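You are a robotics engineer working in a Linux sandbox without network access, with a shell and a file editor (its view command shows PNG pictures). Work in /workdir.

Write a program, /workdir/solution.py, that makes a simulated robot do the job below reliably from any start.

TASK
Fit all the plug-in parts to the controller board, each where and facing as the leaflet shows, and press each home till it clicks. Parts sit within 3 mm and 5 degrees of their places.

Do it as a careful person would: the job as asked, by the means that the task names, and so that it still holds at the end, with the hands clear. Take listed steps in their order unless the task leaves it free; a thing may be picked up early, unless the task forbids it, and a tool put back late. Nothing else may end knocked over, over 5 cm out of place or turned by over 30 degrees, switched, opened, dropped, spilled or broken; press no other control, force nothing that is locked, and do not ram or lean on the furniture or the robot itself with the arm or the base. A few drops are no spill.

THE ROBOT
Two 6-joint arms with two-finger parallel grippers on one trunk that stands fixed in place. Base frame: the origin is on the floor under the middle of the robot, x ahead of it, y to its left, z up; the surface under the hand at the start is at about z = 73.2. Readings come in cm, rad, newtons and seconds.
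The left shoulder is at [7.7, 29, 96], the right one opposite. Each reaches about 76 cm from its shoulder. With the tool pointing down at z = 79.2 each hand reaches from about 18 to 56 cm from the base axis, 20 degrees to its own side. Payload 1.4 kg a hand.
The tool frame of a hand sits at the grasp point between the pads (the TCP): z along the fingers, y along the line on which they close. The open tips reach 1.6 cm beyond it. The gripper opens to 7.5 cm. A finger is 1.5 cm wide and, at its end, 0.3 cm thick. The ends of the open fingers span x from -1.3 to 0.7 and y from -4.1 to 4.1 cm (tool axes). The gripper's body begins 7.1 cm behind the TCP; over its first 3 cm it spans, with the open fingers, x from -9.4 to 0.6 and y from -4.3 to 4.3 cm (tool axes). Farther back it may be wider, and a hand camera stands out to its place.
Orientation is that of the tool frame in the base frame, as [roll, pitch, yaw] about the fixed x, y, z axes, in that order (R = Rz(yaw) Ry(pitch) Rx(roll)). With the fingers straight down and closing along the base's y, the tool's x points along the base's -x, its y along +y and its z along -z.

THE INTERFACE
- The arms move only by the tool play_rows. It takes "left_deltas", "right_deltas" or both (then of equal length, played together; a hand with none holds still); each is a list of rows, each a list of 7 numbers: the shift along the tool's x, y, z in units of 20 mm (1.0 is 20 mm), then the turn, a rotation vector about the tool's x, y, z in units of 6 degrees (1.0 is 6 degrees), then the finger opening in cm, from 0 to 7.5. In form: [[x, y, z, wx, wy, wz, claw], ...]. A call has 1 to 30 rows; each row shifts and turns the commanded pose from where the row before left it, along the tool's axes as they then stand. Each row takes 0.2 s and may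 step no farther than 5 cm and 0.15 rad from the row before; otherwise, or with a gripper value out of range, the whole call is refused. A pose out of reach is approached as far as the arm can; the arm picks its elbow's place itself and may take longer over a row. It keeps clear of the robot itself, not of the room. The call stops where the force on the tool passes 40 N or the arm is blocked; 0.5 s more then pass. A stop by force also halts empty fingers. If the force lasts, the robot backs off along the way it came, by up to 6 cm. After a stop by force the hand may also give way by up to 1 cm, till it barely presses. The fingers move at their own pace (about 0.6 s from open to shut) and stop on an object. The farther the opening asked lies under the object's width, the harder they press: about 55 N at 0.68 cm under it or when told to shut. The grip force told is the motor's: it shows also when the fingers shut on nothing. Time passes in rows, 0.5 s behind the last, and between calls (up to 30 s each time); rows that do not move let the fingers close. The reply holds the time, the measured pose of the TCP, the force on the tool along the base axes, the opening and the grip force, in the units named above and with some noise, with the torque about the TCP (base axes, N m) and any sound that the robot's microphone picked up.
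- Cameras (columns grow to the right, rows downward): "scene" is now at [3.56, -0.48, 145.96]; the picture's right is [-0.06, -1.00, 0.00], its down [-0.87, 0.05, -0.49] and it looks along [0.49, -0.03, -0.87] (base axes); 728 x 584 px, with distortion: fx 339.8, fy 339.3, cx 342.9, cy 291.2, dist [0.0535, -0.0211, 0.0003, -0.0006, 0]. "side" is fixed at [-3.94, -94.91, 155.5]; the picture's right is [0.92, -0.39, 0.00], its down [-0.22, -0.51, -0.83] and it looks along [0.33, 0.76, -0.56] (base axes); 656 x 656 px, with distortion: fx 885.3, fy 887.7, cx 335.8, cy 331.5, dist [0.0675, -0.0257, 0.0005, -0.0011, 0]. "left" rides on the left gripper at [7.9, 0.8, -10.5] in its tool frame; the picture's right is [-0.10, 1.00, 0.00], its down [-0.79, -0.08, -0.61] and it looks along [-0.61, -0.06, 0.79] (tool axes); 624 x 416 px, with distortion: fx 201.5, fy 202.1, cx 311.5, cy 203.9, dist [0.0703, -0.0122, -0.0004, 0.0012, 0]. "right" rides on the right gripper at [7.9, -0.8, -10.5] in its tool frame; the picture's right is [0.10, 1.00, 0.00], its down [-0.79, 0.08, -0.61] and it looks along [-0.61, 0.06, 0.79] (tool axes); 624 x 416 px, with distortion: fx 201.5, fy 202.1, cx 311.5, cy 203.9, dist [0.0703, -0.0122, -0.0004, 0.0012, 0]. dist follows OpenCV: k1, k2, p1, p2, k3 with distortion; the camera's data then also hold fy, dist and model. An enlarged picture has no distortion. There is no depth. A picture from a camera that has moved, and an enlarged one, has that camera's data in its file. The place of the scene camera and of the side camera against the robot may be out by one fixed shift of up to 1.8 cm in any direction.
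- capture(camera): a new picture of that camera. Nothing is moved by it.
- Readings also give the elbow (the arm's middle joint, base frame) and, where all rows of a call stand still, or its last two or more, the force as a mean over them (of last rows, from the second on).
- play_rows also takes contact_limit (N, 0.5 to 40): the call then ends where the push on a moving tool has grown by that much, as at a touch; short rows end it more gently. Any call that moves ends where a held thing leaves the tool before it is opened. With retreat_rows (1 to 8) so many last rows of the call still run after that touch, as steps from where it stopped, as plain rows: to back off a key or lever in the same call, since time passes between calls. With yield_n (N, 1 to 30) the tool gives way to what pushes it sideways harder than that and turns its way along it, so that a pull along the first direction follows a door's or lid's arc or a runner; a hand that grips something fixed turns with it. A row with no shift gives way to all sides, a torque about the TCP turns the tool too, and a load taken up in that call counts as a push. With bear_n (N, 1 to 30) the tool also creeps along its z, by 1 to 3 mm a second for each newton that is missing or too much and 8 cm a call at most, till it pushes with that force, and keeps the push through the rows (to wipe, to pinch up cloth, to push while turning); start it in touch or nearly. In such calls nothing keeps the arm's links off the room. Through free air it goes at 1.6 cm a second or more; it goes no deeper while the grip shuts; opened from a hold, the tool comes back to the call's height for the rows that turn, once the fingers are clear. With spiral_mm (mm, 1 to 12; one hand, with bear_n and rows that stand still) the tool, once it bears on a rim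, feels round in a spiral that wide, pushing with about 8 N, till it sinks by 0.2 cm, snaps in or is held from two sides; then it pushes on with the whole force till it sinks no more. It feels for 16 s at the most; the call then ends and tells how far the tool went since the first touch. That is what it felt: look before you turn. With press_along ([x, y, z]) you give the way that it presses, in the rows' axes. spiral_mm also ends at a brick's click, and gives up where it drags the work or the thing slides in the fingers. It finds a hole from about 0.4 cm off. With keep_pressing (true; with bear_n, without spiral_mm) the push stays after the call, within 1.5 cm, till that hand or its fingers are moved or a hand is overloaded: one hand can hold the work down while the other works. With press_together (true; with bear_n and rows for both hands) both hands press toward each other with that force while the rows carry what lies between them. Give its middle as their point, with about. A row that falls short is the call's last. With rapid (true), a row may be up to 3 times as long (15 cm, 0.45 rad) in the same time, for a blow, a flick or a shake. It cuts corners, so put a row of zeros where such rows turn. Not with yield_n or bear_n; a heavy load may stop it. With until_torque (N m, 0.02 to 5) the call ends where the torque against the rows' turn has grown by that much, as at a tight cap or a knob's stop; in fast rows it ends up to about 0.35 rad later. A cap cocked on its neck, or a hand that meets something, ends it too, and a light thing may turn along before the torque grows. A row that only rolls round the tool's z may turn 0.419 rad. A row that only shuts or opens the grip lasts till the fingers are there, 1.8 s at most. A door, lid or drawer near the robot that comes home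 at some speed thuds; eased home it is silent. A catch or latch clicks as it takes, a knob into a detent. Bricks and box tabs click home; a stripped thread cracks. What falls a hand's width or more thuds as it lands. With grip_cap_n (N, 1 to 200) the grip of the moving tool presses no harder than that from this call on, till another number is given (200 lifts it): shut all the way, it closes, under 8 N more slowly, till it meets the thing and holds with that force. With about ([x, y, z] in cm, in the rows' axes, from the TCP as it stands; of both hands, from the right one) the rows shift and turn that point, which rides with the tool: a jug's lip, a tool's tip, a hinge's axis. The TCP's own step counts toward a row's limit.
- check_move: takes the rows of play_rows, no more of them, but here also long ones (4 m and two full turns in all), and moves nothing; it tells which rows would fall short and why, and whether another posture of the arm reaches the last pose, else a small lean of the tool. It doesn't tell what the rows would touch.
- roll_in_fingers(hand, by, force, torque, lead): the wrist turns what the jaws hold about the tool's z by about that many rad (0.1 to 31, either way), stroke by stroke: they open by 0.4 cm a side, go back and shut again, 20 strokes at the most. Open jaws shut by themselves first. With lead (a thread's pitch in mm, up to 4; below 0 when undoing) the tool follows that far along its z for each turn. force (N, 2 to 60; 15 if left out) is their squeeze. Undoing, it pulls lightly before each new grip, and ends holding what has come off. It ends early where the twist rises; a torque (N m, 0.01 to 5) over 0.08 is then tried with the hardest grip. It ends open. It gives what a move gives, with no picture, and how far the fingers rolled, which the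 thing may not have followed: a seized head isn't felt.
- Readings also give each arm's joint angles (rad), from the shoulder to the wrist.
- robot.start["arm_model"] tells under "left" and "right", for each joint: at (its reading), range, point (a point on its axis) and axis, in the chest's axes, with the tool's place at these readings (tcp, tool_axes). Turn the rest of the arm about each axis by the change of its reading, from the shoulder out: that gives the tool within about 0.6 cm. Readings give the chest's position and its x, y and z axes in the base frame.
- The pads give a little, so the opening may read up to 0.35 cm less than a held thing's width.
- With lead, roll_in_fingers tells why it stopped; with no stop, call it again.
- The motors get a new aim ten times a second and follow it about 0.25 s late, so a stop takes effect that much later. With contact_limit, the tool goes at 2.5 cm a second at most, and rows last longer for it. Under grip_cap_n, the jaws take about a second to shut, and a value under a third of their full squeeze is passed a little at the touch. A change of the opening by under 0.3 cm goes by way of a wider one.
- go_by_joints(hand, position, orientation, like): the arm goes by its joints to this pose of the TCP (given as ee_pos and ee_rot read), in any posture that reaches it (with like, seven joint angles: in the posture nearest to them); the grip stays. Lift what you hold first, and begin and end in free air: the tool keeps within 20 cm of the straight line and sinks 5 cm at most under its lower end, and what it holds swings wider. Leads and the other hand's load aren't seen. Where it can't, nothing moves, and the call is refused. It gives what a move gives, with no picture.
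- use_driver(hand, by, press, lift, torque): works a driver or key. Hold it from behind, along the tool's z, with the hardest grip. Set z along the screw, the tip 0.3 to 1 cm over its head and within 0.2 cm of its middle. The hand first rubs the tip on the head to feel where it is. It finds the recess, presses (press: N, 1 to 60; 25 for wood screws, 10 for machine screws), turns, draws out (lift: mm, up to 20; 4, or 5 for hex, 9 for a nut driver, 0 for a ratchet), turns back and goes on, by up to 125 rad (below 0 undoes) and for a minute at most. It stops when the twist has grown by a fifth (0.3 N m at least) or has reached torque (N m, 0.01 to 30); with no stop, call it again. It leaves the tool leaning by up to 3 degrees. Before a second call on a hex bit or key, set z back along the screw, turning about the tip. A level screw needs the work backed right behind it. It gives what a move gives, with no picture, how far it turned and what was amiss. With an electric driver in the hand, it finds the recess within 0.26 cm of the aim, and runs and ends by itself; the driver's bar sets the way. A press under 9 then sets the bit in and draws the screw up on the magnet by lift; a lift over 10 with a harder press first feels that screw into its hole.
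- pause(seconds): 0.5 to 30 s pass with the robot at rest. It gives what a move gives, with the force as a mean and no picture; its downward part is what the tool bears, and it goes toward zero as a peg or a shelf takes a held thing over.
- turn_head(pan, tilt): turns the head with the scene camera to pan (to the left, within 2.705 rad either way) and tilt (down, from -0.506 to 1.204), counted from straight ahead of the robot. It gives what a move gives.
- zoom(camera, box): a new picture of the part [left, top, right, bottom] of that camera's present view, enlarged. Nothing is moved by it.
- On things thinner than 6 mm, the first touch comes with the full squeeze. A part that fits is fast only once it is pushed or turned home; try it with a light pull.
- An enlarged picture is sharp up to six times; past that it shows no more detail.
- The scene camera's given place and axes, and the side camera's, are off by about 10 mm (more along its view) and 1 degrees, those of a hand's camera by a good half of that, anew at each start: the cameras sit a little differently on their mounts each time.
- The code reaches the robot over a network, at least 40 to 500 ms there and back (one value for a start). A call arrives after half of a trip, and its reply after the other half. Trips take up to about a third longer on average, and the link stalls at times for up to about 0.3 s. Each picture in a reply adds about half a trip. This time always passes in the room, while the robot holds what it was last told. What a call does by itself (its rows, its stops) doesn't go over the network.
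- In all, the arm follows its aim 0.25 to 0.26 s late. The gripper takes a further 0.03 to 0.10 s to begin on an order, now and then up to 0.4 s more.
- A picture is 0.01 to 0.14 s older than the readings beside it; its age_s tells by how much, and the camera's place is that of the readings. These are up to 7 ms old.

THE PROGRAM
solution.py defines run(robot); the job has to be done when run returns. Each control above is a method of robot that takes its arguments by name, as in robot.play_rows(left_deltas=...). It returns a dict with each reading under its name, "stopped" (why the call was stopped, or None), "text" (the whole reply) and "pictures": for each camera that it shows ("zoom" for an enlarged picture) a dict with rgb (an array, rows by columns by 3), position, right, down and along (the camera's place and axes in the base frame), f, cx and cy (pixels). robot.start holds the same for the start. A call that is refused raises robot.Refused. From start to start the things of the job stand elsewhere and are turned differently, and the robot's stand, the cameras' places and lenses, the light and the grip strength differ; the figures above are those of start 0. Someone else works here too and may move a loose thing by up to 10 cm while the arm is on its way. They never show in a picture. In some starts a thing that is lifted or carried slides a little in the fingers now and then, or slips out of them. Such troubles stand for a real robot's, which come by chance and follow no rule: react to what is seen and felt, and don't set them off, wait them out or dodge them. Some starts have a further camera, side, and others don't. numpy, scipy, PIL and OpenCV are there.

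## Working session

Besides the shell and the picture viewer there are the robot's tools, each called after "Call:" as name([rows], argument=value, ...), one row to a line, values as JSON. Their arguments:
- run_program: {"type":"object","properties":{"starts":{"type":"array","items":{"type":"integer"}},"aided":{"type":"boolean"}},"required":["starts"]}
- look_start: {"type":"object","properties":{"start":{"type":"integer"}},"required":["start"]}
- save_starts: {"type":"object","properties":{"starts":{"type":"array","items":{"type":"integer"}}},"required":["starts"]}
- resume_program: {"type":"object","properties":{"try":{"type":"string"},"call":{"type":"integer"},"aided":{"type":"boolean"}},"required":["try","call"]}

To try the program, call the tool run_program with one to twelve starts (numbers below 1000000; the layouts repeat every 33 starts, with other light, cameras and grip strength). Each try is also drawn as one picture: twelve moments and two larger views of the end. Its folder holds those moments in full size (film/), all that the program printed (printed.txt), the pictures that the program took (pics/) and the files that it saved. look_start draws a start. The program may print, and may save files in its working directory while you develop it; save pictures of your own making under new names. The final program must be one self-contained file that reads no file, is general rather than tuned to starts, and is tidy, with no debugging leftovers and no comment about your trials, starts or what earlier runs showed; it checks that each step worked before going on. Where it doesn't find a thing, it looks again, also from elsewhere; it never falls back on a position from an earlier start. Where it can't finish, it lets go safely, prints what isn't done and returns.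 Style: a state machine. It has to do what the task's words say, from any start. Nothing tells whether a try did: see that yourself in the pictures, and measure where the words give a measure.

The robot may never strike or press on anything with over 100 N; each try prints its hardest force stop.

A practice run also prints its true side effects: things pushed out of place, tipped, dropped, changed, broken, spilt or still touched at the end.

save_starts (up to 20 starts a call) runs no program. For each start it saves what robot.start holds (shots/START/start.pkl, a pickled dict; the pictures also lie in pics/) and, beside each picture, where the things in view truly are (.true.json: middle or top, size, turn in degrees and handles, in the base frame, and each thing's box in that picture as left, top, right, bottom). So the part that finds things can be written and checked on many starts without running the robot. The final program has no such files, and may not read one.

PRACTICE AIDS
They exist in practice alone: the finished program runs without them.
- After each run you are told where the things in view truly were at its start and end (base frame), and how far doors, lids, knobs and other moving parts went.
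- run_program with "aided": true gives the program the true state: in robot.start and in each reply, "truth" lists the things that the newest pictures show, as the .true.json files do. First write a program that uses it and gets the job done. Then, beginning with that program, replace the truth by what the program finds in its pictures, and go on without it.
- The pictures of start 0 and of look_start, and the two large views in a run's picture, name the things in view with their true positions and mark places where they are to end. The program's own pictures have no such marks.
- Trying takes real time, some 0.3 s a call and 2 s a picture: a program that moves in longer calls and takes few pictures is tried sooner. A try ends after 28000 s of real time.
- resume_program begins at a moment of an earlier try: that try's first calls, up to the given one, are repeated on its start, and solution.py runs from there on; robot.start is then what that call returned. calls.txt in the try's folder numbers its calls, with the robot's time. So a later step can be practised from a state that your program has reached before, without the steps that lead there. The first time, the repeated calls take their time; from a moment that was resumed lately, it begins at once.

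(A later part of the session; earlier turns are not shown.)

```bash
cd /workdir; cat src/geom.py src/arms.py
```

```text
import functools
import itertools
import math

import cv2
import numpy as np
from scipy.spatial import ConvexHull
from scipy.spatial.transform import Rotation

# ---------------------------------------------------------------- poses (4 x 4, cm)

def unit(v):
    v = np.asarray(v, float)
    return v / max(np.linalg.norm(v), 1e-12)


def dot(a, b):
    return np.einsum("...i,...i->...", a, b)


def rot(v):
    return cv2.Rodrigues(np.asarray(v, float))[0]


def rotvec(R):
    return Rotation.from_matrix(R[:3, :3]).as_rotvec()


def about_axis(k, angle):
    """The turn about the x, y or z axis (k = 0, 1, 2) by one or many angles."""
    i, j, c, s = (k + 1) % 3, (k + 2) % 3, np.cos(angle), np.sin(angle)
    R = np.zeros(np.shape(angle) + (3, 3))
    R[..., k, k], R[..., i, i], R[..., i, j], R[..., j, i], R[..., j, j] = 1, c, -s, s, c
    return R


rx, ry, rz = (functools.partial(about_axis, k) for k in range(3))


def pose(R=None, p=(0, 0, 0)):
    R = np.eye(3) if R is None else R
    T = np.zeros(R.shape[:-2] + (4, 4))
    T[..., :3, :3], T[..., :3, 3], T[..., 3, 3] = R, p, 1
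    return T


def inv(T):
    return pose(T[:3, :3].T, -T[:3, :3].T @ T[:3, 3])


def apply(T, P):
    return np.asarray(P, float) @ T[:3, :3].T + T[:3, 3]


def shifted(T, d):
    return pose(T[:3, :3], T[:3, 3] + np.asarray(d, float))


def turned(T, v, about):
    """T turned by the rotation vector v about a point, both in T's parent frame."""
    R = rot(v)
    return pose(R @ T[:3, :3], R @ (T[:3, 3] - about) + about)


def angle_between(A, B):
    return math.acos(min(1.0, max(-1.0, (np.sum(A[:3, :3] * B[:3, :3]) - 1) / 2)))


def blend(A, B, s):
    R = A[:3, :3] @ rot(s * rotvec(A[:3, :3].T @ B[:3, :3]))
    return pose(R, (1 - s) * A[:3, 3] + s * B[:3, 3])


def wrap(a):
    return (a + math.pi) % (2 * math.pi) - math.pi


# ---------------------------------------------------------------- arm kinematics

SIDE = {"left": 1, "right": -1}
JOINT_LOW = np.array([-2.583, -1.536, 0.035, -1.536, -1.536, -2.059])
JOINT_HIGH = np.array([3.019, 2.059, 3.054, 1.536, 1.536, 2.059])
UPPER_ARM = 26.4
FOREARM = math.hypot(6.0, 24.5)
FOREARM_BEND = math.atan2(-6.0, 24.5)
LEAST_BEND = 0.2
WRIST_LINK = 7.4
WRIST_TO_TCP = np.array([4.4, 0.0, 16.64])
SHOULDER_Z = 96.0
# The robot keeps these balls on the tool (x, y, z, radius) clear of its pedestal and of the arm's own column.
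PEDESTAL_EDGE, COLUMN_RADIUS = np.array([19.0, 88.0]), 9.5
GUARDED = np.array([(0, 0, 0, -2), (-4.4, 0, -6, 2.2), (-4.4, 0, -11, 1.7), (-4.4, 0, -16.6, 0.1), (8.2, 0, -11.5, -1.1),
                    (-4.4, 4, -5, 0), (-4.4, -4, -5, 0)])


def joints_of(reply, hand):
    q = np.array(reply[hand + "_joint angles"], float)[[0, 1, 3, 4, 5, 6]]
    q[4] -= math.pi / 2
    return q


def arm_chain(hand, q):
    """For one or many sets of joint angles: the tool's pose, and a point on and the axis of each of the six joints."""
    s, q = -SIDE[hand], np.asarray(q).T
    H = rz(s * q[0])
    base = np.array([6.0, -30.0 * s, SHOULDER_Z]) + 0 * H[..., 0]
    shoulder = base + 2.0 * H[..., 0]
    elbow = shoulder + UPPER_ARM * (H @ ry(q[1]))[..., 2]
    knuckle = elbow + FOREARM * (H @ ry(q[1] + q[2] + FOREARM_BEND))[..., 2]
    link = H @ ry(q[1] + q[2] + q[3])
    wrist = knuckle + WRIST_LINK * link[..., 2]
    R = link @ rx(s * q[4]) @ rz(s * q[5])
    points = np.stack([base, shoulder, elbow, knuckle, wrist, wrist], -2)
    axes = np.stack([s * H[..., 2], H[..., 1], H[..., 1], H[..., 1], s * link[..., 0], s * R[..., 2]], -2)
    return pose(R, wrist + R @ WRIST_TO_TCP), points, axes


def forward(hand, q):
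    return arm_chain(hand, q)[0]


def inverse(hand, T, least_bend=0.0):
    """Joint angles (elbow up) for one or many tool poses. Limits aren't checked; out of reach the elbow is stretched."""
    s = -SIDE[hand]
    R = T[..., :3, :3]
    x, y, z = np.moveaxis(T[..., :3, 3] - R @ WRIST_TO_TCP - (6.0, -30.0 * s, SHOULDER_Z), -1, 0)
    heading = np.arctan2(y, x)
    cos, sin = np.cos(heading)[..., None], np.sin(heading)[..., None]
    out, across = cos * R[..., 0, :] + sin * R[..., 1, :], cos * R[..., 1, :] - sin * R[..., 0, :]
    pitch = np.arctan2(out[..., 2], R[..., 2, 2]) % (2 * math.pi)
    r, z = np.hypot(x, y) - 2.0 - WRIST_LINK * np.sin(pitch), z - WRIST_LINK * np.cos(pitch)
    bend = np.arccos(np.clip((r * r + z * z - UPPER_ARM ** 2 - FOREARM ** 2) / (2 * UPPER_ARM * FOREARM), -1, math.cos(least_bend)))
    q1 = np.arctan2(r, z) - np.arctan2(FOREARM * np.sin(bend), UPPER_ARM + FOREARM * np.cos(bend))
    q2 = bend - FOREARM_BEND
    return np.stack([s * heading, q1, q2, wrap(pitch - q1 - q2), s * np.arcsin(np.clip(-across[..., 2], -1, 1)),
                     s * np.arctan2(across[..., 0], across[..., 1])], -1)


def joint_margin(q):
    """How far (rad) the joints are from their limits and the elbow from being stretched."""
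    return np.minimum(np.minimum(q - JOINT_LOW, JOINT_HIGH - q).min(-1), 0.5 * (q[..., 2] + FOREARM_BEND - LEAST_BEND))


def slack(q):
    """By how much (rad) the tool can turn about its tip before the elbow is stretched."""
    return 0.54 * (math.cos(LEAST_BEND) - np.cos(q[..., 2] + FOREARM_BEND))


def body_room(hand, T):
    """The room between the robot's body and a hand at one or many tool poses."""
    P = GUARDED[:, :3] @ np.swapaxes(T[..., :3, :3], -1, -2) + T[..., None, :3, 3]
    beyond = P[..., ::2] - PEDESTAL_EDGE
    pedestal = np.linalg.norm(np.maximum(beyond, 0), axis=-1) + np.minimum(beyond.max(-1), 0)
    column = np.linalg.norm(P[..., :2] - (6.0, 30.0 * SIDE[hand]), axis=-1) - COLUMN_RADIUS
    return (np.minimum(pedestal, column) - GUARDED[:, 3]).min(-1)


def read_pose(reply, hand):
    return pose(Rotation.from_euler("xyz", reply[hand + "_ee_rot"]).as_matrix(), reply[hand + "_ee_pos"])


def tool_frame(z, y):
    z = unit(z)
    y = unit(y - np.dot(y, z) * z)
    return np.column_stack([np.cross(y, z), y, z])
from things import *

# ---------------------------------------------------------------- an arm: its errors, its moves and its camera

STIFFNESS = np.array([80.0, 80.0, 80.0, 10.0, 10.0, 10.0])
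FRICTION_LAG = np.array([0.0085, 0.027, 0.019, 0.02, 0.017, 0.016])
LAG_BIAS = np.array([0.0, -0.004, -0.003, 0.0, 0.0, 0.0])
FLEX = 0.055
LINK_WEIGHTS = np.array([13.7, 9.8, 4.4, 3.9, 5.9])
HAND_PICTURE = np.array([624, 416])
# An arm's errors: joint offsets, play against the motor's pull, sag per N m, the camera's turn about the TCP, the TCP's shift.
OFFSET, PLAY, SAG, TURN, SHIFT = (slice(a, b) for a, b in ((0, 6), (6, 12), (12, 18), (18, 21), (21, 24)))
ERROR_MEAN = np.concatenate([np.zeros(6), [0.0025, 0.0, 0.0, 0.0, 0.001, 0.0003],
                             [0, 0.0008, 0.0005, 0.004, 0.004, 0], np.zeros(6)])
ERROR_SPREAD = np.concatenate([[0.015, 0.015, 0.02, 0.05, 0.05, 0.06], np.full(6, 0.001),
                               [1e-6, 0.0006, 0.0006, 0.004, 0.004, 1e-6], np.full(3, 0.012), np.full(3, 0.1)])


def gravity_torque(hand, q):
    T, points, axes = arm_chain(hand, q)
    centres = np.vstack([(points[1:4] + points[2:5]) / 2, points[4], apply(T, (-4.4, 0, -9))])
    arm = centres[None] - points[:, None]
    torque = (axes[:, None, 1] * arm[..., 0] - axes[:, None, 0] * arm[..., 1]) * LINK_WEIGHTS / 100
    return np.triu(torque, -1).sum(1)


def point_jacobian(hand, q, point):
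    """How a point that rides on the tool (base frame) moves with each joint; 3 x 6."""
    _, points, axes = arm_chain(hand, q)
    return np.cross(axes, point - points).T


class Stance:
    """What an arm's motors read at one moment, and what they were told."""

    def __init__(self, hand, read, aim):
        self.hand, self.read, self.aim = hand, read, aim
        self.pull = np.tanh((aim - read) / (0.7 * FRICTION_LAG))
        self.load = gravity_torque(hand, read)

    def joints(self, errors):
        give = errors[PLAY] * self.pull + FLEX * (self.aim - self.read)
        return self.read + errors[OFFSET] - give + errors[SAG] * self.load

    def tool(self, errors):
        return forward(self.hand, self.joints(errors)) @ pose(None, errors[SHIFT])


class Arm:
    """One arm. Its joint angles and poses are the true ones, as far as its errors are known."""

    def __init__(self, robot, hand):
        self.robot, self.hand, self.partner = robot, hand, None
        self.errors = ERROR_MEAN.copy()
        self.lag = LAG_BIAS + [-FRICTION_LAG, FRICTION_LAG]
        self.claw, self.adrift, self.sounds = 7.5, False, ""
        self.told = read_pose(robot.start, hand)
        self.aim = inverse(hand, self.told)
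        self.hear(robot.start)
        own = robot.start["pictures"][hand]
        self.lens = own["f"], np.array([own["cx"], own["cy"]])
        self.mount = self.told_mount = inv(self.told) @ Picture.of(own).T
        self.gains = 1.0

    def hear(self, reply):
        self.reply = reply
        self.sounds += str(reply.get("heard", ""))
        coarse, fine = joints_of(reply, self.hand), inverse(self.hand, read_pose(reply, self.hand))
        self.stance = Stance(self.hand, fine if np.abs(fine - coarse).max() < 0.004 else coarse, self.aim)
        self.width = reply[self.hand + "_gripper_width"]

    @property
    def joints(self):
        return self.stance.joints(self.errors)

    @property
    def tool(self):
        return self.stance.tool(self.errors)

    def camera_on_tool(self, errors=None):
        return pose(rot((self.errors if errors is None else errors)[TURN])) @ self.mount

    def camera(self, stance=None, errors=None):
        errors = self.errors if errors is None else errors
        return (stance or self.stance).tool(errors) @ self.camera_on_tool(errors)

    def solve(self, T, least_bend=LEAST_BEND):
        return inverse(self.hand, T @ pose(None, -self.errors[SHIFT]), least_bend)

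    def body_room(self, q):
        """The room between hand and body at one or many joint angles, truly and as the robot reckons it."""
        return np.minimum(body_room(self.hand, forward(self.hand, q)) + 1, body_room(self.hand, forward(self.hand, q - self.errors[OFFSET])))

    def motor_angles(self, q):
        return q - self.errors[OFFSET] - self.errors[SAG] * gravity_torque(self.hand, q)

    def load_lag(self, q):
        """How much more than usual the shoulder lags under its load."""
        return 0.002 * (gravity_torque(self.hand, q)[1] - 8.5) * np.eye(6)[1]

    def lead(self, q, way):
        """How far the aim must lie beyond the joints to keep them going the given ways (-1 or 1 each)."""
        return (1 + FLEX) * np.where(way > 0, self.lag[1], self.lag[0]) + (self.errors[PLAY] + self.load_lag(q)) * way

    def rows_to(self, aims, claws):
        """The rows that give the motors these aims."""
        rows, told, last = [], self.told, self.aim
        for aim, opening in zip(aims, claws):
            aim = np.clip(aim, JOINT_LOW + 0.01, JOINT_HIGH - 0.01)
            aim[2] = max(aim[2], 0.12 - FOREARM_BEND)
            n = int((np.abs(aim - last) @ (55, 55, 50, 25, 18, 5)) / 14.5 + np.abs(aim - last).sum() / 1.5) + 1
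            n = max(n, int(angle_between(forward(self.hand, aim), told) / 0.36) + 1)
            for k in range(1, n + 1):
                T = forward(self.hand, last + (aim - last) * k / n)
                step, told = inv(told) @ T, T
                rows.append([*(step[:3, 3] / 2).tolist(), *(rotvec(step) / math.radians(6)).tolist(), float(opening)])
            last = aim
        return rows, last

    def play(self, aims, claw=None, **options):
        """Give the motors these aims, a row each."""
        claws = np.broadcast_to(self.claw if claw is None else claw, len(aims))
        rows, self.aim = self.rows_to(aims, claws)
        self.told, self.claw = forward(self.hand, self.aim), float(claws[-1])
        if any(np.linalg.norm(row[:3]) > 2.45 or np.linalg.norm(row[3:6]) > 1.4 for row in rows):
            options["rapid"] = True
        for k in range(0, len(rows), 30):
            reply = self.robot.play_rows(**{self.hand + "_deltas": rows[k:k + 30]}, **options)
            if reply["stopped"] or "out of reach" in reply["text"]:
                self.halted(reply)
                if reply["stopped"]:
                    self.partner.halted(reply)
                else:
                    self.jump(self.aim + self.lag.mean(0))
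                break
            self.hear(reply)

    def halted(self, reply):
        """Take in that the robot has set the commanded pose to the measured one."""
        self.told, self.aim, self.adrift = read_pose(reply, self.hand), joints_of(reply, self.hand), True
        self.hear(reply)

    def allows(self, path):
        """Whether the robot would let the arm go through these joint angles."""
        rows = self.rows_to([self.motor_angles(q) for q in path], [self.claw] * len(path))[0]
        return len(rows) > 30 or "would fall short" not in self.robot.check_move(**{self.hand + "_deltas": rows})["text"]

    def jump(self, aim):
        """Go to an aim by the robot's own planner, if it can; that also puts the commanded pose beyond doubt."""
        T = forward(self.hand, aim)
        try:
            reply = self.robot.go_by_joints(hand=self.hand, position=T[:3, 3].tolist(),
                                            orientation=Rotation.from_matrix(T[:3, :3]).as_euler("xyz").tolist())
        except self.robot.Refused:
            return
        self.aim, self.told, self.adrift = np.array(aim, float), T, False
        self.hear(reply)

    def move(self, path, claw=None, pace=1.0, rest=1, **options):
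        """Go through the joint angles of a path, leading each joint by its friction, and ease to rest."""
        q, aims = self.joints, []
        begin, lead = q, np.clip(self.aim - self.motor_angles(q), *(0.6 * self.lag))
        for goal in path:
            A, B = forward(self.hand, q), forward(self.hand, goal)
            n = int(max(np.linalg.norm(B[:3, 3] - A[:3, 3]) / 4.5, np.abs(goal - q).max() / 0.2) / pace) + 1
            way = np.where(np.abs(goal - q) > 0.002, np.sign(goal - q), 0)
            lead = np.where(way == 0, lead, self.lead(goal, way))
            steps = np.append(np.arange(1, n), n - np.array((0.4, 0.1, 0) if rest and goal is path[-1] else (0,)))
            aims += [self.motor_angles(q + (goal - q) * k / n) + lead for k in steps]
            begin, q = q, goal
        self.play(aims + aims[-1:] * rest, claw, **options)
        self.learn_lag(np.where(np.abs(q - begin) > 0.01, way, 0) * (rest > 0))

    @property
    def strained(self):
        """Whether a joint is farther from its aim than friction explains."""
        return np.any(np.abs(self.aim - self.stance.read - self.lag.mean(0)) > 2.2 * FRICTION_LAG + 0.012)

    def creep(self, wanted, tries=10):
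        """Nudge single joints till wanted(), the change that each still needs, is zero. True if it got there."""
        extra = np.zeros(6)
        for _ in range(tries):
            change, q = wanted(), self.joints
            if not change.any():
                return True
            way = np.sign(change)
            extra = np.where(extra * way > 0, extra, 0)
            easy = self.stance.read + np.clip(self.aim - self.stance.read, *(0.6 * self.lag))
            aim = np.where(way == 0, easy, self.motor_angles(q + change) + self.lead(q, way) + extra)
            self.play([aim, aim])
            extra = np.where((self.joints - q) * way < 0.4 * np.abs(change), extra + 0.0025 * way, 0)
        return not wanted().any()

    def push(self, q, point, force, rows=2):
        """Exert a force (base axes) at a point, about the joint angles q."""
        torque = point_jacobian(self.hand, q, point).T @ np.asarray(force, float) / 100
        aim = self.motor_angles(q) + self.lag.mean(0) + torque / STIFFNESS
        self.play([(self.aim + aim) / 2] + [aim] * rows)

    def reach(self, goal, within=np.inf, **options):
        """Go straight to a tool pose, and make up for a miss of more than so much, with the wrist where it can."""
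        def wanted():
            miss, changes = goal[:3, 3] - self.tool[:3, 3], []
            J = point_jacobian(self.hand, self.joints, self.tool[:3, 3])
            for joints in ([], [3, 4], [1, 3, 4], [2, 3, 4], [0, 3, 4]):
                used = J * np.isin(range(6), joints)
                change = np.linalg.solve(used.T @ used + 3 * np.eye(6), used.T @ miss)
                left = np.linalg.norm(miss - J @ change)
                changes.append((left + 10 * np.abs(change).max(), change))
                if left < within and len(joints) < 3:
                    changes = changes[-1:]
                    break
            change = min(changes, key=lambda c: c[0])[1]
            return np.where(np.abs(change) * np.linalg.norm(J, axis=0) > 0.05, change, 0)

        self.move(self.line(goal), **options)
        if within < np.inf and np.linalg.norm(self.tool[:3, 3] - goal[:3, 3]) > 0.7:
            self.move([self.solve(goal)])
        self.creep(wanted, 3)

    def learn_lag(self, way):
        lag = self.aim - self.stance.read - self.load_lag(self.joints) * way
        for j in np.flatnonzero(way):
            if 0.3 < lag[j] * way[j] / FRICTION_LAG[j] < 2.0:
                self.lag[int(way[j] > 0), j] += 0.15 * (lag[j] - self.lag[int(way[j] > 0), j])

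    def line(self, goal, step=1.5):
        """Joint angles along the straight way to a tool pose."""
        start = self.tool
        n = int(max(np.linalg.norm(goal[:3, 3] - start[:3, 3]) / step, angle_between(start, goal) / 0.1)) + 1
        return [self.solve(blend(start, goal, k / n)) for k in range(1, n + 1)]

    def grip(self, claw, rows=3, **options):
        self.play([self.aim] * rows, claw, **options)

    def shut(self, force):
        self.grip(0.0, 4, grip_cap_n=force)

    def holds(self, width, over=0.5):
        """Whether the fingers have stopped on something of about this width."""
        return max(width - 0.6, 0.25 * width) < self.width < width + over

    def look(self, target=None, zoom=3.0):
        """An enlarged picture of the hand's camera around a point (base frame), with the fingers as blockers."""
        f, centre = self.lens
        if target is not None:
            P = apply(inv(self.camera()), target)
            centre = centre + f * P[:2] / P[2]
        half = HAND_PICTURE / zoom / 2
        centre = np.clip(centre, half, HAND_PICTURE - half)
        frame = np.concatenate([centre - half, centre + half]).round().astype(int).tolist()
        reply = self.robot.zoom(camera=self.hand, box=frame)
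        self.sounds += str(reply.get("heard", ""))
        picture = Picture.of(reply["pictures"]["zoom"])
        picture.balance(self.gains)
        self.stance = Stance(self.hand, inverse(self.hand, picture.T @ inv(self.told_mount)), self.aim)
        picture.stance, picture.width = self.stance, self.width
        self.add_fingers(picture)
        return picture

    def add_fingers(self, picture):
        hulls = gripper_hulls(inv(self.camera_on_tool()), picture.width)
        picture.blockers = hulls[:1] + hulls[len(BODY_HULLS):]

    def find_fingers(self, pictures):
        """Correct the camera's place on the tool by where the open fingers lie in these pictures."""
        ends = np.repeat(FINGER_OUTLINE[:-1], 4, axis=0)
        along = np.repeat(np.diff(FINGER_OUTLINE, axis=0), 4, axis=0)
        outline = ends + along * np.tile((0.15, 0.38, 0.62, 0.85), len(FINGER_OUTLINE) - 1)[:, None]
        V = inv(self.mount)
        sets = []
        for picture in pictures:
            for side in (-1, 1):
                Q = apply(V, outline * (1, side, 1) + (0, side * picture.width / 2, 0))
                t = picture.project(Q + 0.01 * (along * (1, side, 1)) @ V[:3, :3].T) - picture.project(Q)
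                sets.append((picture, Q, side * t[:, ::-1] * (-1, 1) / np.linalg.norm(t, axis=1, keepdims=True)))

        def contrast(shifts):
            total = 0.0
            for picture, Q, inward in sets:
                uv = picture.project(Q + shifts[:, None])
                outside, inside = (picture.sample(uv + s * gap * inward) for s in (-1, 1))
                dark = 1 / (1 + (inside.max(-1) / 130) ** 6) / (1 + (np.ptp(inside, axis=-1) / 30) ** 4)
                step = np.linalg.norm(outside - inside, axis=-1)
                total = total + (dark * step / (step + 40)).mean(1)
            return total / len(sets)

        shift = np.zeros(3)
        for spans, counts in (((1.4, 1.4, 2.4), (29, 29, 17)), ((0.12, 0.12, 0.36), (9, 9, 13)), ((0.04, 0.04, 0.1), (9, 9, 11))):
            gap = max(1.5, 1.2 * spans[0] / counts[0] * pictures[0].f / 13)
            grid = np.stack(np.meshgrid(*(np.linspace(-s, s, n) for s, n in zip(spans, counts))), -1).reshape(-1, 3)
            scores = contrast(shift + grid)
            shift = shift + grid[np.argmax(scores)]
        self.mount = inv(shifted(V, shift))
        return scores.max(), shift


class Calibration:
    """The board's pose and both arms' errors, fitted to all sights of the board from the hands."""

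    def __init__(self, arms, board):
        self.arms, self.first_guess, self.board, self.sights = arms, board, board, []
        self.state = np.zeros(4 + 24 * len(arms))
        self.spread = np.concatenate([(0.015, 1.5, 1.5, 0.3)] + [ERROR_SPREAD] * len(arms))

    def add(self, arm, picture, fitted):
        """Take in the board's fitted pose in a hand's picture."""
        doubt = 4 * np.linalg.inv(fitted.information + 1e-6 * np.eye(6))
        doubt += np.linalg.inv(information(0.0015, 0.035))
        self.sights.append((arm, picture.stance, fitted.T, np.linalg.cholesky(np.linalg.inv(doubt)).T))
        self.solve()

    def fix_board(self):
        """Keep the board's pose as it is from now on."""
        self.first_guess, self.state[:4], self.spread[:4] = self.board, 0.0, 1e-4

    def solve(self):
        for _ in range(3):
            H = np.diag(1 / self.spread ** 2)
            b = -H @ self.state
            for arm, stance, seen, weight in self.sights:
                miss, J = self.system(arm, stance, seen)
                miss, J = weight @ miss, weight @ J
                trust = 1 / (1 + miss @ miss / 40)
                H += trust * J.T @ J
                b += trust * J.T @ miss
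            self.state += np.linalg.solve(H, b)
            self.board = pose(rz(self.state[0]) @ self.first_guess[:3, :3], self.first_guess[:3, 3] + self.state[1:4])
            for k, arm in enumerate(self.arms):
                arm.errors = ERROR_MEAN + self.state[4 + 24 * k:28 + 24 * k]

    def system(self, arm, stance, seen):
        """How far the board is seen from where it is expected, and how that expectation changes with the state."""
        flange, points, axes = arm_chain(arm.hand, stance.joints(arm.errors))
        tool = flange @ pose(None, arm.errors[SHIFT])
        V = inv(tool @ arm.camera_on_tool())
        centre = apply(self.board, BOARD.centre)

        def turns(axes, points):
            return np.hstack([axes, np.cross(axes, centre - points)]).T

        joints, R = turns(axes, points), tool[:3, :3]
        J = np.zeros((6, len(self.state)))
        J[:, :1] = turns(np.array([[0.0, 0.0, 1.0]]), self.board[:3, 3])
        J[3:, 1:4] = np.eye(3)
        k = 4 + 24 * self.arms.index(arm)
        J[:, k:k + 24] = -np.hstack([joints, -joints * stance.pull, joints * stance.load, turns(R.T, tool[:3, 3]),
                                     np.vstack([np.zeros((3, 3)), R])])
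        return pose_error(seen, V @ self.board, BOARD.centre), np.vstack([V[:3, :3] @ J[:3], V[:3, :3] @ J[3:]])
```

```bash
cd /workdir; cat src/plan.py
```

```text
from finder import *

# ---------------------------------------------------------------- grasps

BACK_OFF = 4.5


class Grasps:
    """Ways to hold a part: the tool's pose G in the part's frame, the middle of the pads' contact there,
    the width held, how poor the hold is, and a family number shared by those that are turned alike."""

    def __init__(self, G, contact, width, cost, family):
        self.G, self.contact, self.width, self.cost, self.family = G, contact, width, cost, family

    def __len__(self):
        return len(self.G)

    def __getitem__(self, index):
        return Grasps(*(a[index] for a in (self.G, self.contact, self.width, self.cost, self.family)))


def placed_points(T, width, points):
    """The x, y and z of gripper points for each of several tool poses and openings."""
    T = T.astype(np.float32)
    spread = T[:, :3, 1:2] * np.asarray(width, np.float32).reshape(-1, 1, 1) / 2
    return (np.concatenate([T[:, :3, :3], spread], 2) @ points.T + T[:, :3, 3:]).transpose(1, 0, 2)


def clash(model, G, width):
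    """Whether the gripper would be inside a part, for each of several poses in the part's frame and openings."""
    x, y, z = placed_points(G, width, np.vstack([TIP_POINTS, BODY_POINTS]))
    return np.any([((x > x0) & (x < x1) & (y > y0) & (y < y1) & (z > z0) & (z < z1)).any(1)
                   for (x0, y0, z0), (x1, y1, z1) in zip(model.lo, model.hi) if min(x1 - x0, y1 - y0) > 0.1], axis=0)


def tip_places(low, high, axis, R):
    """Places of the TCP for gripping a box along an axis with the tool turned by R, more and less deep."""
    lead = max((k for k in range(3) if k != axis), key=lambda k: abs(R[k, 2]))
    side, way = 3 - axis - lead, np.sign(R[lead, 2])
    corner = max(way * (R[lead, 0] * x + R[lead, 2] * TIP) for x in FINGER[0][1:3])
    pad = R[side] @ (-0.2, 0, TIP - 0.3)
    near = (low if way > 0 else high)[lead]
    extent = high[lead] - low[lead]
    depths = np.unique(np.minimum((0.5, 0.72, 1.0, 1.35), extent - 0.08)) if extent > 0.4 else np.array([extent, 0.5, 0.6])
    places = np.zeros((len(depths), 9, 3))
    places[..., axis] = (low[axis] + high[axis]) / 2
    places[..., lead] = near + way * (depths[:, None] - corner)
    places[..., side] = np.linspace(low[side] - 0.3, high[side] + 0.3, 9) - pad
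    return places.reshape(-1, 3)


@functools.lru_cache(None)
def grasps_of(kind):
    pad = np.array([(x, 0, z) for z in np.arange(TIP - 0.04, -0.3, -0.08) for x in np.arange(*finger_section(z)[:2], 0.08)])
    found = []
    for spans, axes in kind.grips:
        low, high = np.array(spans[::2]), np.array(spans[1::2])
        for axis, step, flip in itertools.product(axes, range(24), (-1, 1)):
            across = np.eye(3)[axis]
            R = tool_frame(rot(step * math.pi / 12 * across) @ ((0, 0, -1) if axis < 2 else (0, 1, 0)), flip * across)
            for place in tip_places(low, high, axis, R):
                touching = pad @ R.T + place
                touching = touching[np.all((touching > low) & (touching < high), axis=1)]
                area = len(touching) * 0.08 ** 2
                if area > 0.115:
                    found.append((pose(R, place), touching.mean(0), high[axis] - low[axis], 0.25 / min(area, 1.6),
                                  48 * axis + 2 * step + (flip > 0)))
    grasps = Grasps(*map(np.array, zip(*found)))
    grasps.cost += 0.3 * clash(kind.model, grasps.G @ pose(None, (0, 0, 0.3)), grasps.width + 0.1)
    grasps.cost += 0.5 * clash(kind.model, grasps.G, grasps.width + 2.0)
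    return grasps[~clash(kind.model, grasps.G, grasps.width + 0.1)]


def reach_costs(arm, T, caution=0.0):
    """How awkward tool poses are for an arm, the way back from them included; infinite out of its reach.
    caution weighs the risk that a grasp turns out a little unlike its plan."""
    poses = [arm.solve(P) for P in (T, T @ pose(None, (0, 0, -BACK_OFF)))]
    margin = np.minimum(*(joint_margin(q - arm.errors[OFFSET]) for q in poses))
    room, spare = np.minimum(*map(arm.body_room, poses)), np.minimum(*map(slack, poses))
    costs = 0.05 / np.maximum(margin, 0.02) + 35 * np.maximum(0.08 - margin, 0) + 0.8 * np.maximum(4 - room, 0)
    costs += caution * (50 * np.maximum(0.07 - np.minimum(margin, spare), 0) + 1.5 * np.maximum(2.2 - room, 0))
    return np.where((margin > 0.012) & (spare > 0.002) & (room > 0.8), costs, np.inf)


def slants(T):
    """How far from upright a hand's camera looks at the fingertips, for each tool pose."""
    return np.arccos(np.clip(T[:, 2, :3] @ unit(CAMERA_PLACE - (0, 0, TIP)), -1, 1))


def clearance(relief, T, width, points, margin):
    """How high the lowest of some gripper points is above what lies within a margin of it, for each tool pose."""
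    x, y, z = placed_points(T, width, points)
    return (z - relief.heights_at(x, y, margin)).min(1)


def opening_for(relief, model, T, G, width):
    """The widest opening that there is room for, around a part at the pose T with the tool at G in its frame."""
    for spare, margin in ((2.0, 0.8), (1.3, 0.5), (1.0, 0.3), (0.75, 0.3)):
        behind = clash(model, G[None], width + spare + 0.8)[0] and not clash(model, G[None], width + 0.6)[0]
        if clearance(relief, (T @ G)[None], width + spare, TIP_POINTS, margin)[0] > -0.1 and not behind:
            return min(width + spare, 7.5)
    return width + 0.5


# ---------------------------------------------------------------- passing a part from hand to hand

GIVER_SPARE, TAKER_SPARE = 0.6, 0.9
MEETING_TURNS = Rotation.random(4000, random_state=0).as_matrix()


def gripper_gaps(giver, taker, points):
    """For each pair of grasps: the gap between the giver's gripper and some points of the taker's."""
    T = (np.linalg.inv(giver.G)[:, None] @ taker.G).reshape(-1, 4, 4)
    held = np.repeat(giver.width, len(taker)).astype(np.float32)[:, None]
    swept = points.copy()
    swept[:, 1] += np.where(np.abs(points[:, 1]) > 0, points[:, 3] * TAKER_SPARE / 2, 0)
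    x, y, z = placed_points(T, np.tile(taker.width, len(giver)), swept)
    beside = np.abs(y) - held / 2
    beside -= np.clip(beside, 0, GIVER_SPARE / 2)
    gaps = [hull.gap(x, beside, z) for hull in FINGER_HULLS[1][:1 if points is TIP_POINTS else 3]]
    if points is not TIP_POINTS:
        gaps += [hull.gap(x, y, z) for hull in BODY_HULLS]
    return np.min([gap.min(1) for gap in gaps], axis=0).reshape(len(giver), len(taker))


def share_in_sight(model, watcher, holder):
    """How much of a part the camera of one grasp sees past the gripper of another."""
    V = inv(shifted(pose(tool_frame((-0.5, 0, 0.87), (0, 1, 0))), CAMERA_PLACE + (0, 0, -2))) @ inv(watcher.G[0])
    P = apply(V, (model.outline + model.centre) / 2)
    hulls = gripper_hulls(V @ holder.G[0], holder.width[0])
    return np.mean(np.min([hull.depths(place, P / P[:, 2:]) for hull, place in hulls], axis=0) > P[:, 2] - 1.5)


# ---------------------------------------------------------------- what to do next with a part

class Plan:
    """An arm, its grasp, and what it does with the part then: "fit", "put" or "pass" it, with the part at the pose T."""

    def __init__(self, cost=np.inf, arm=None, grasp=None, action=None, T=None, taker=None, taken=None):
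        self.cost, self.arm, self.grasp, self.action, self.T = cost, arm, grasp, action, T
        self.taker, self.taken = taker, taken


def cheapest(plans):
    return min(plans, key=lambda plan: plan.cost, default=Plan())


class Planner:
    """Finds the easiest way of bringing a part to one of its seats, or just out of the way if it isn't due."""

    PUTTING, PASSING = 2.0, 3.0

    def __init__(self, arms, bench, part, others, seats, due):
        self.arms, self.bench, self.part, self.seats, self.due = arms, bench, part, seats, due
        self.relief = bench.relief.with_things(others)
        self.seat_relief = self.relief if due else bench.relief
        self.grasps = grasps_of(part.kind)
        self.fitting = {arm: self.fit_costs(arm, self.grasps).min(0) for arm in arms}
        self.stages, self.rests, self.meetings = {}, {}, {}

    def costs(self, arm, grasps, T, relief=None, caution=0.0):
        """How awkward each grasp is for an arm with the part at the pose T; infinite where it can't be had."""
        relief = relief or self.relief
        tools, costs = T @ grasps.G, np.full(len(grasps), np.inf)
        k = np.flatnonzero((tools[:, 2, 2] < -0.55) & (np.abs(tools[:, 2, 1]) < 0.66))
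        costs[k] = grasps.cost[k] + reach_costs(arm, tools[k], caution)
        k = k[np.isfinite(costs[k])]
        k = k[clearance(relief, tools[k], grasps.width[k], BODY_POINTS, 0.8) > 0.4]
        tools, (x, y, z) = tools[k], placed_points(tools[k], grasps.width[k], TIP_POINTS)
        gaps = [(z - relief.heights_at(x, y, margin)).min(1) for margin in (0.1, 0.3, 0.6)]
        found = costs[k] + 0.8 * np.arccos(-np.maximum(tools[:, 2, 2], -1)) ** 2 + 1.2 * (slants(tools) - 0.82) ** 2
        found += np.where(gaps[0] > -0.03, 0, np.where(gaps[0] > -0.25, 4, np.inf)) + 1.2 * (gaps[1] < -0.03) + 0.3 * (gaps[2] < -0.03)
        found += 0.1 * np.linalg.norm((grasps.contact[k] - self.part.model.centre) @ T[:2, :3].T, axis=1)
        for hand, family in self.part.failed_grasps:
            found += (1.0 if hand is arm else 0.4) * (1.5 * (grasps.family[k] == family) + (grasps.family[k] // 48 == family // 48))
        costs[:] = np.inf
        costs[k] = found
        return costs

    def fit_costs(self, arm, grasps):
        """The costs of pressing the part into each of its seats."""
        feet, contact = self.part.kind.feet[:, :2], grasps.contact[:, :2]
        off_centre = np.linalg.norm(contact - feet.mean(0), axis=1)
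        overhang = np.linalg.norm(contact - np.clip(contact, feet.min(0), feet.max(0)), axis=1)
        edge_on = (np.abs(grasps.G[:, 1, 1]) > 0.7) * (not self.part.kind.stands)
        extra = 0.4 * off_centre + 0.6 * np.maximum(off_centre - 1, 0) + 8 * overhang + 0.3 * edge_on
        extra += np.arccos(np.clip(-grasps.G[:, 2, 2], -1, 1)) ** 2 + 50 * np.maximum(slants(grasps.G) - 0.9, 0) ** 2
        extra += 6.0 * (grasps.width < 0.3) + 4 * np.maximum(grasps.cost - 0.6, 0)
        return np.array([self.costs(arm, grasps, shifted(seat, (0, 0, -0.25)), self.seat_relief, grasps is self.grasps) + extra
                         for seat in self.seats])

    def free_places(self, R):
        """Poses in which the part, tilted by R and turned about the upright, lies free on the table."""
        model, bench = self.part.model, self.bench
        free = cv2.distanceTransform((self.relief.heights < bench.table + 0.05).astype(np.uint8), cv2.DIST_L2, 3)
        free = Relief(free * Relief.CELL)
        front = max(bench.board.T[0, 3] - 19.5, 16.5)
        middles = apply(bench.board.T, np.pad(grid((-30, -16), (31, 16), 2.0).reshape(-1, 2), ((0, 0), (0, 1))))
        middles[:, 2] = bench.table - ((model.corners - model.centre) @ R[2]).min()
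        body = np.vstack([(model.outline - model.centre) * (share, 1, 1) for share in (0, 0.33, 0.67, 1)])
        places = []
        for yaw in np.arange(8) * math.pi / 4:
            turn = rz(yaw) @ R
            spots = middles[:, None] + body @ turn.T
            room = np.minimum(free.at(spots), spots[..., 0] - front).min(1)
            for arm in self.arms:
                away = np.linalg.norm(middles[:, :2] - (31, 4 * SIDE[arm.hand]), axis=1)
                costs = np.where(room > 1.0, 3.0 / np.clip(room, 1, 5) - 0.2 + 0.03 * away, np.inf)
                costs += 0.2 * (middles[:, 1] * SIDE[arm.hand] < 0)
                for _ in range(2):
                    k = costs.argmin()
                    if np.isfinite(costs[k]):
                        places.append((costs[k], pose(turn, middles[k] - turn @ model.centre)))
                    costs = np.where(np.linalg.norm(middles - middles[k], axis=1) < 9, np.inf, costs)
        return places

    def stages_for(self, rest):
        """Free places for one way of resting, each with its grasps' costs and the cost of going on from there."""
        if rest not in self.stages:
            places = self.free_places(self.part.kind.rests[rest])
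            costs = {arm: np.array([self.costs(arm, self.grasps, T) for _, T in places]).reshape(-1, len(self.grasps))
                     for arm in self.arms}
            onward = np.full(len(places), 12.0)
            for arm in self.arms if places else ():
                onward = np.minimum(onward, (costs[arm] + self.fitting[arm]).min(1))
            for arm in self.arms if places and rest else ():
                onward = np.minimum(onward, costs[arm].min(1) + self.PASSING + self.PUTTING + 5)
                plan = self.passing(arm, self.grasps, costs[arm].min(0), self.fitting[arm.partner], onward.min() + 1)
                if plan.arm:
                    before = np.array([self.costs(arm, plan.grasp, T)[0] for _, T in places])
                    onward = np.minimum(onward, plan.cost + before - before.min())
            self.stages[rest] = [(T, {arm: costs[arm][k] for arm in self.arms}, self.PUTTING + cost + onward[k])
                                 for k, (cost, T) in enumerate(places)]
        return self.stages[rest]

    def usable_rests(self, T):
        """The ways of resting to consider for a part that lay or lies at the pose T."""
        kind = self.part.kind
        nearest = int(np.argmax([rest[2] @ T[2, :3] for rest in kind.rests]))
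        flattest = 1 + int(np.argmin([np.ptp(kind.model.corners @ rest[2]) for rest in kind.rests[1:]]))
        return {0, nearest} if kind.stands else {nearest or flattest, flattest}

    def put_costs(self, arm, grasps, rests):
        """For each grasp the least cost of putting the part down and going on, and the pose in which it does so."""
        stages = [stage for rest in rests for stage in self.stages_for(rest)]
        if not stages:
            return np.full(len(grasps), np.inf), [None] * len(grasps)
        costs = np.array([(known[arm] if grasps is self.grasps else self.costs(arm, grasps, shifted(T, (0, 0, 0.25)))) + onward
                          for T, known, onward in stages])
        return costs.min(0), [stages[k][0] for k in costs.argmin(0)]

    def meeting(self, giver, given, taker, taken):
        """The cost of the best pose of the part for passing it between two grasps, and that pose."""
        key = giver.hand, given.family[0], taken.family[0]
        if key not in self.meetings:
            model, found = self.part.model, [(np.inf, None)]
            nearest = max(31, self.bench.board.T[0, 3] - 12), 0, 0
            for middle in np.add(nearest, ((0, 0, 13), (6, 0, 13), (1, 0, 19), (8, 0, 19), (5, 0, 25))):
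                T = np.tile(np.eye(4), (len(MEETING_TURNS), 1, 1))
                T[:, :3, :3] = MEETING_TURNS
                T[:, :3, 3] = middle - MEETING_TURNS @ model.centre + (0, 0, self.bench.table)
                A, B = T @ given.G[0], T @ taken.G[0]
                k = np.flatnonzero(((A - B)[:, 1] @ (*-WRIST_TO_TCP, 1)) * SIDE[giver.hand] > 13)
                costs = reach_costs(giver, A[k]) + reach_costs(taker, B[k]) + 0.08 * (middle[2] - 13)
                for i in np.argsort(costs)[:20]:
                    P = apply(T[k[i]], model.outline)
                    room = clearance(self.relief, np.array([A[k[i]], B[k[i]]]), 5.0, BODY_POINTS, 2.0).min()
                    if min(room, (P[:, 2] - self.relief.at(P, 2.0)).min()) > 2.5:
                        found.append((costs[i], T[k[i]]))
                        break
            self.meetings[key] = min(found, key=lambda f: f[0])
        return self.meetings[key]

    def passing(self, giver, grasps, before, after, limit):
        """The best plan under a limit that passes the part on, given the costs before and after for each grasp."""
        def families(grasps, costs):
            groups = [np.flatnonzero((grasps.family == f) & np.isfinite(costs)) for f in np.unique(grasps.family[np.isfinite(costs)])]
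            return [(costs[k].min(), grasps[k], costs[k]) for k in groups]

        pairs = [(a[0] + b[0] + self.PASSING, a[1:], b[1:]) for a in families(grasps, before) for b in families(self.grasps, after)
                 if a[1].G[0, :3, 2] @ b[1].G[0, :3, 2] < 0.6]
        best, taker = Plan(limit), giver.partner
        for least, (given, cost_given), (taken, cost_taken) in sorted(pairs, key=lambda p: p[0])[:400]:
            if least + 0.4 > best.cost:
                break
            if gripper_gaps(given[:1], taken[:1], BODY_POINTS)[0, 0] < -0.8:
                continue
            gaps = gripper_gaps(given, taken, TIP_POINTS)
            costs = np.where(gaps > 0.03, 30 * np.maximum(0.35 - gaps, 0) + 3 * np.maximum(0.7 - gaps, 0), np.inf) + cost_given[:, None] + cost_taken
            i, j = np.unravel_index(costs.argmin(), costs.shape)
            a, b, cost = given[[i]], taken[[j]], costs[i, j] + self.PASSING
            room = gripper_gaps(a, b, BODY_POINTS)[0, 0]
            cost += 0.8 * max(2.5 - room, 0) + 2.5 * self.part.passes.count((a.family[0], b.family[0]))
            cost += 3.0 * (self.part.kind.thin and min(a.width[0], b.width[0]) > 1)
            if cost + 0.3 > best.cost or room < 0.8:
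                continue
            awkward, T = self.meeting(giver, a, taker, b)
            cost += awkward + 3.0 * (1 - share_in_sight(self.part.model, b, a))
            if cost < best.cost:
                best = Plan(cost, giver, a, "pass", T, taker, b)
        return best if best.arm else Plan()

    def plan(self, starts, lay):
        """The best plan. starts holds arms, grasps and the costs of getting them; lay is how the part last lay."""
        plans = []
        for arm, grasps, before in starts if self.due else ():
            costs = self.fit_costs(arm, grasps) + before
            seat, k = np.unravel_index(costs.argmin(), costs.shape)
            plans.append(Plan(costs[seat, k], arm, grasps[[k]], "fit", self.seats[seat]))
        least = min(before.min() for _, _, before in starts) + min(costs.min() for costs in self.fitting.values())
        if cheapest(plans).cost < least + 3.0:
            return cheapest(plans)
        rests = self.usable_rests(lay)
        for arm, grasps, before in starts:
            costs, places = self.put_costs(arm, grasps, rests)
            k = np.argmin(costs + before)
            plans.append(Plan(costs[k] + before[k], arm, grasps[[k]], "put", places[k]))
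        for arm, grasps, before in starts:
            after = self.put_costs(arm.partner, self.grasps, rests)[0]
            after = np.minimum(after, self.fitting[arm.partner]) if self.due else after
            plans.append(self.passing(arm, grasps, before, after, cheapest(plans).cost))
        return cheapest(plans)

    def pick_up(self, bias=None):
        """The best plan from where the part lies; bias(arm, grasps) gives further costs."""
        T = self.part.T
        return self.plan([(arm, self.grasps, self.costs(arm, self.grasps, T) + (bias(arm, self.grasps) if bias else 0))
                          for arm in self.arms], T)

    def snatch(self):
        """The best plan that grips the part across whichever way there is room, to set it down in the open."""
        T, model = self.part.T, self.part.model
        points, found = apply(T, model.points(*model.edge_points(0.35)[:2])), []
        low, high = points[:, 2].min(), points[:, 2].max()
        leans, rolls = (-0.45, -0.22, 0, 0.25, 0.5, 0.68, 0.82), (0, -0.25, 0.25, -0.45, 0.45)
        for yaw, lean, roll in itertools.product(np.arange(24) * math.pi / 12, leans, rolls):
            R = rz(yaw) @ rx(roll) @ ry(math.pi - lean)
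            for aside in (-0.6, -0.3, 0.0, 0.3, 0.6):
                tip = self.part.middle + aside * rz(yaw)[:, 0]
                across = points[np.abs((points - tip) @ rz(yaw)[:, 0]) < 1.6] @ R[:, 1]
                width = np.ptp(across)
                drop = (width + 1) / 2 * abs(math.sin(roll))
                tip[2] = max(low + 0.08 + drop, high - 1.3 - drop) + 0.54 * abs(math.sin(lean))
                tip += R[:, 1] * ((across.max() + across.min()) / 2 - tip @ R[:, 1])
                if width < 6.5 and (roll == 0 or tip[2] + drop < high - 0.3):
                    found.append((inv(T) @ pose(R, tip - R @ (-0.09, 0, TIP)), model.centre, width,
                                  1.5 * abs(aside) + width + abs(lean) + 5 * abs(roll), 144 + round(12 * yaw / math.pi)))
        plans, grasps = [], Grasps(*map(np.array, zip(*found)))
        for arm in self.arms:
            costs = self.costs(arm, grasps, T)
            grasp = grasps[[costs.argmin()]]
            plans += [Plan(costs.min() + cost + self.costs(arm, grasp, place)[0], arm, grasp, "drop", place)
                      for cost, place in self.free_places(T[:3, :3])]
        return cheapest(plans)

    def set_down(self, arm, grasp):
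        """The best plan that sets a held part down, however it then lies."""
        plans = []
        for lean in (0.0, 0.4):
            for cost, place in self.free_places(ry(math.pi - lean) @ grasp.G[0, :3, :3].T):
                tool = place @ grasp.G
                place = shifted(place, (0, 0, max(0.1 - clearance(self.relief, tool, grasp.width, TIP_POINTS, 0.1)[0], 0)))
                plans.append(Plan(cost + self.costs(arm, grasp, place)[0], arm, grasp, "drop", place))
        return cheapest(plans)

    def carry_on(self, arm, grasp, lay):
        """The best plan for the part in an arm's grasp."""
        return self.plan([(arm, grasp, np.zeros(1))], lay)


# ---------------------------------------------------------------- the way out for a part that is stuck in the board

class WayOut:
    """The easiest ways between the sockets to the board's edge, in the board's frame."""

    CELL, LOW, HIGH = 0.2, np.array([-14.0, -11.0]), np.array([14.0, 11.0])
    MOVES = [(i, j) for i in (-1, 0, 1) for j in (-1, 0, 1) if i or j]

    def __init__(self, relief, board, size):
        spots = grid(self.LOW, self.HIGH, self.CELL).transpose(1, 0, 2)
        heights = relief.at(apply(board, np.pad(spots, ((0, 0), (0, 0), (0, 1)))), 0.1) - board[2, 3]
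        room = cv2.distanceTransform((heights < 0.2).astype(np.uint8), cv2.DIST_L2, 5) * self.CELL
        below = np.linalg.norm(spots[:, :, None] - STANDOFFS, axis=3).min(2)
        toll = 1 + 25 * np.maximum(1.35 - room, 0) ** 2 + 25 * np.maximum(1.8 - below, 0) ** 2
        self.costs = np.where((np.abs(spots) - BOARD.hi[0, :2]).max(2) > size + 0.6, 0.0, 1e6)
        for _ in range(150):
            for move in self.MOVES:
                self.costs = np.minimum(self.costs, np.roll(self.costs, move, (0, 1)) + toll * math.hypot(*move))

    def heading(self, point):
        """The way to go from a point."""
        start = cell = np.clip(((point[:2] - self.LOW) / self.CELL).round().astype(int), 6, np.array(self.costs.shape) - 7)
        for _ in range(5):
            if self.costs[tuple(cell)] > 0:
                cell = cell + min(self.MOVES, key=lambda move: self.costs[tuple(cell + move)])
        return unit(np.append(cell - start + 0.01 * point[:2] / (9, 6), 0))
```

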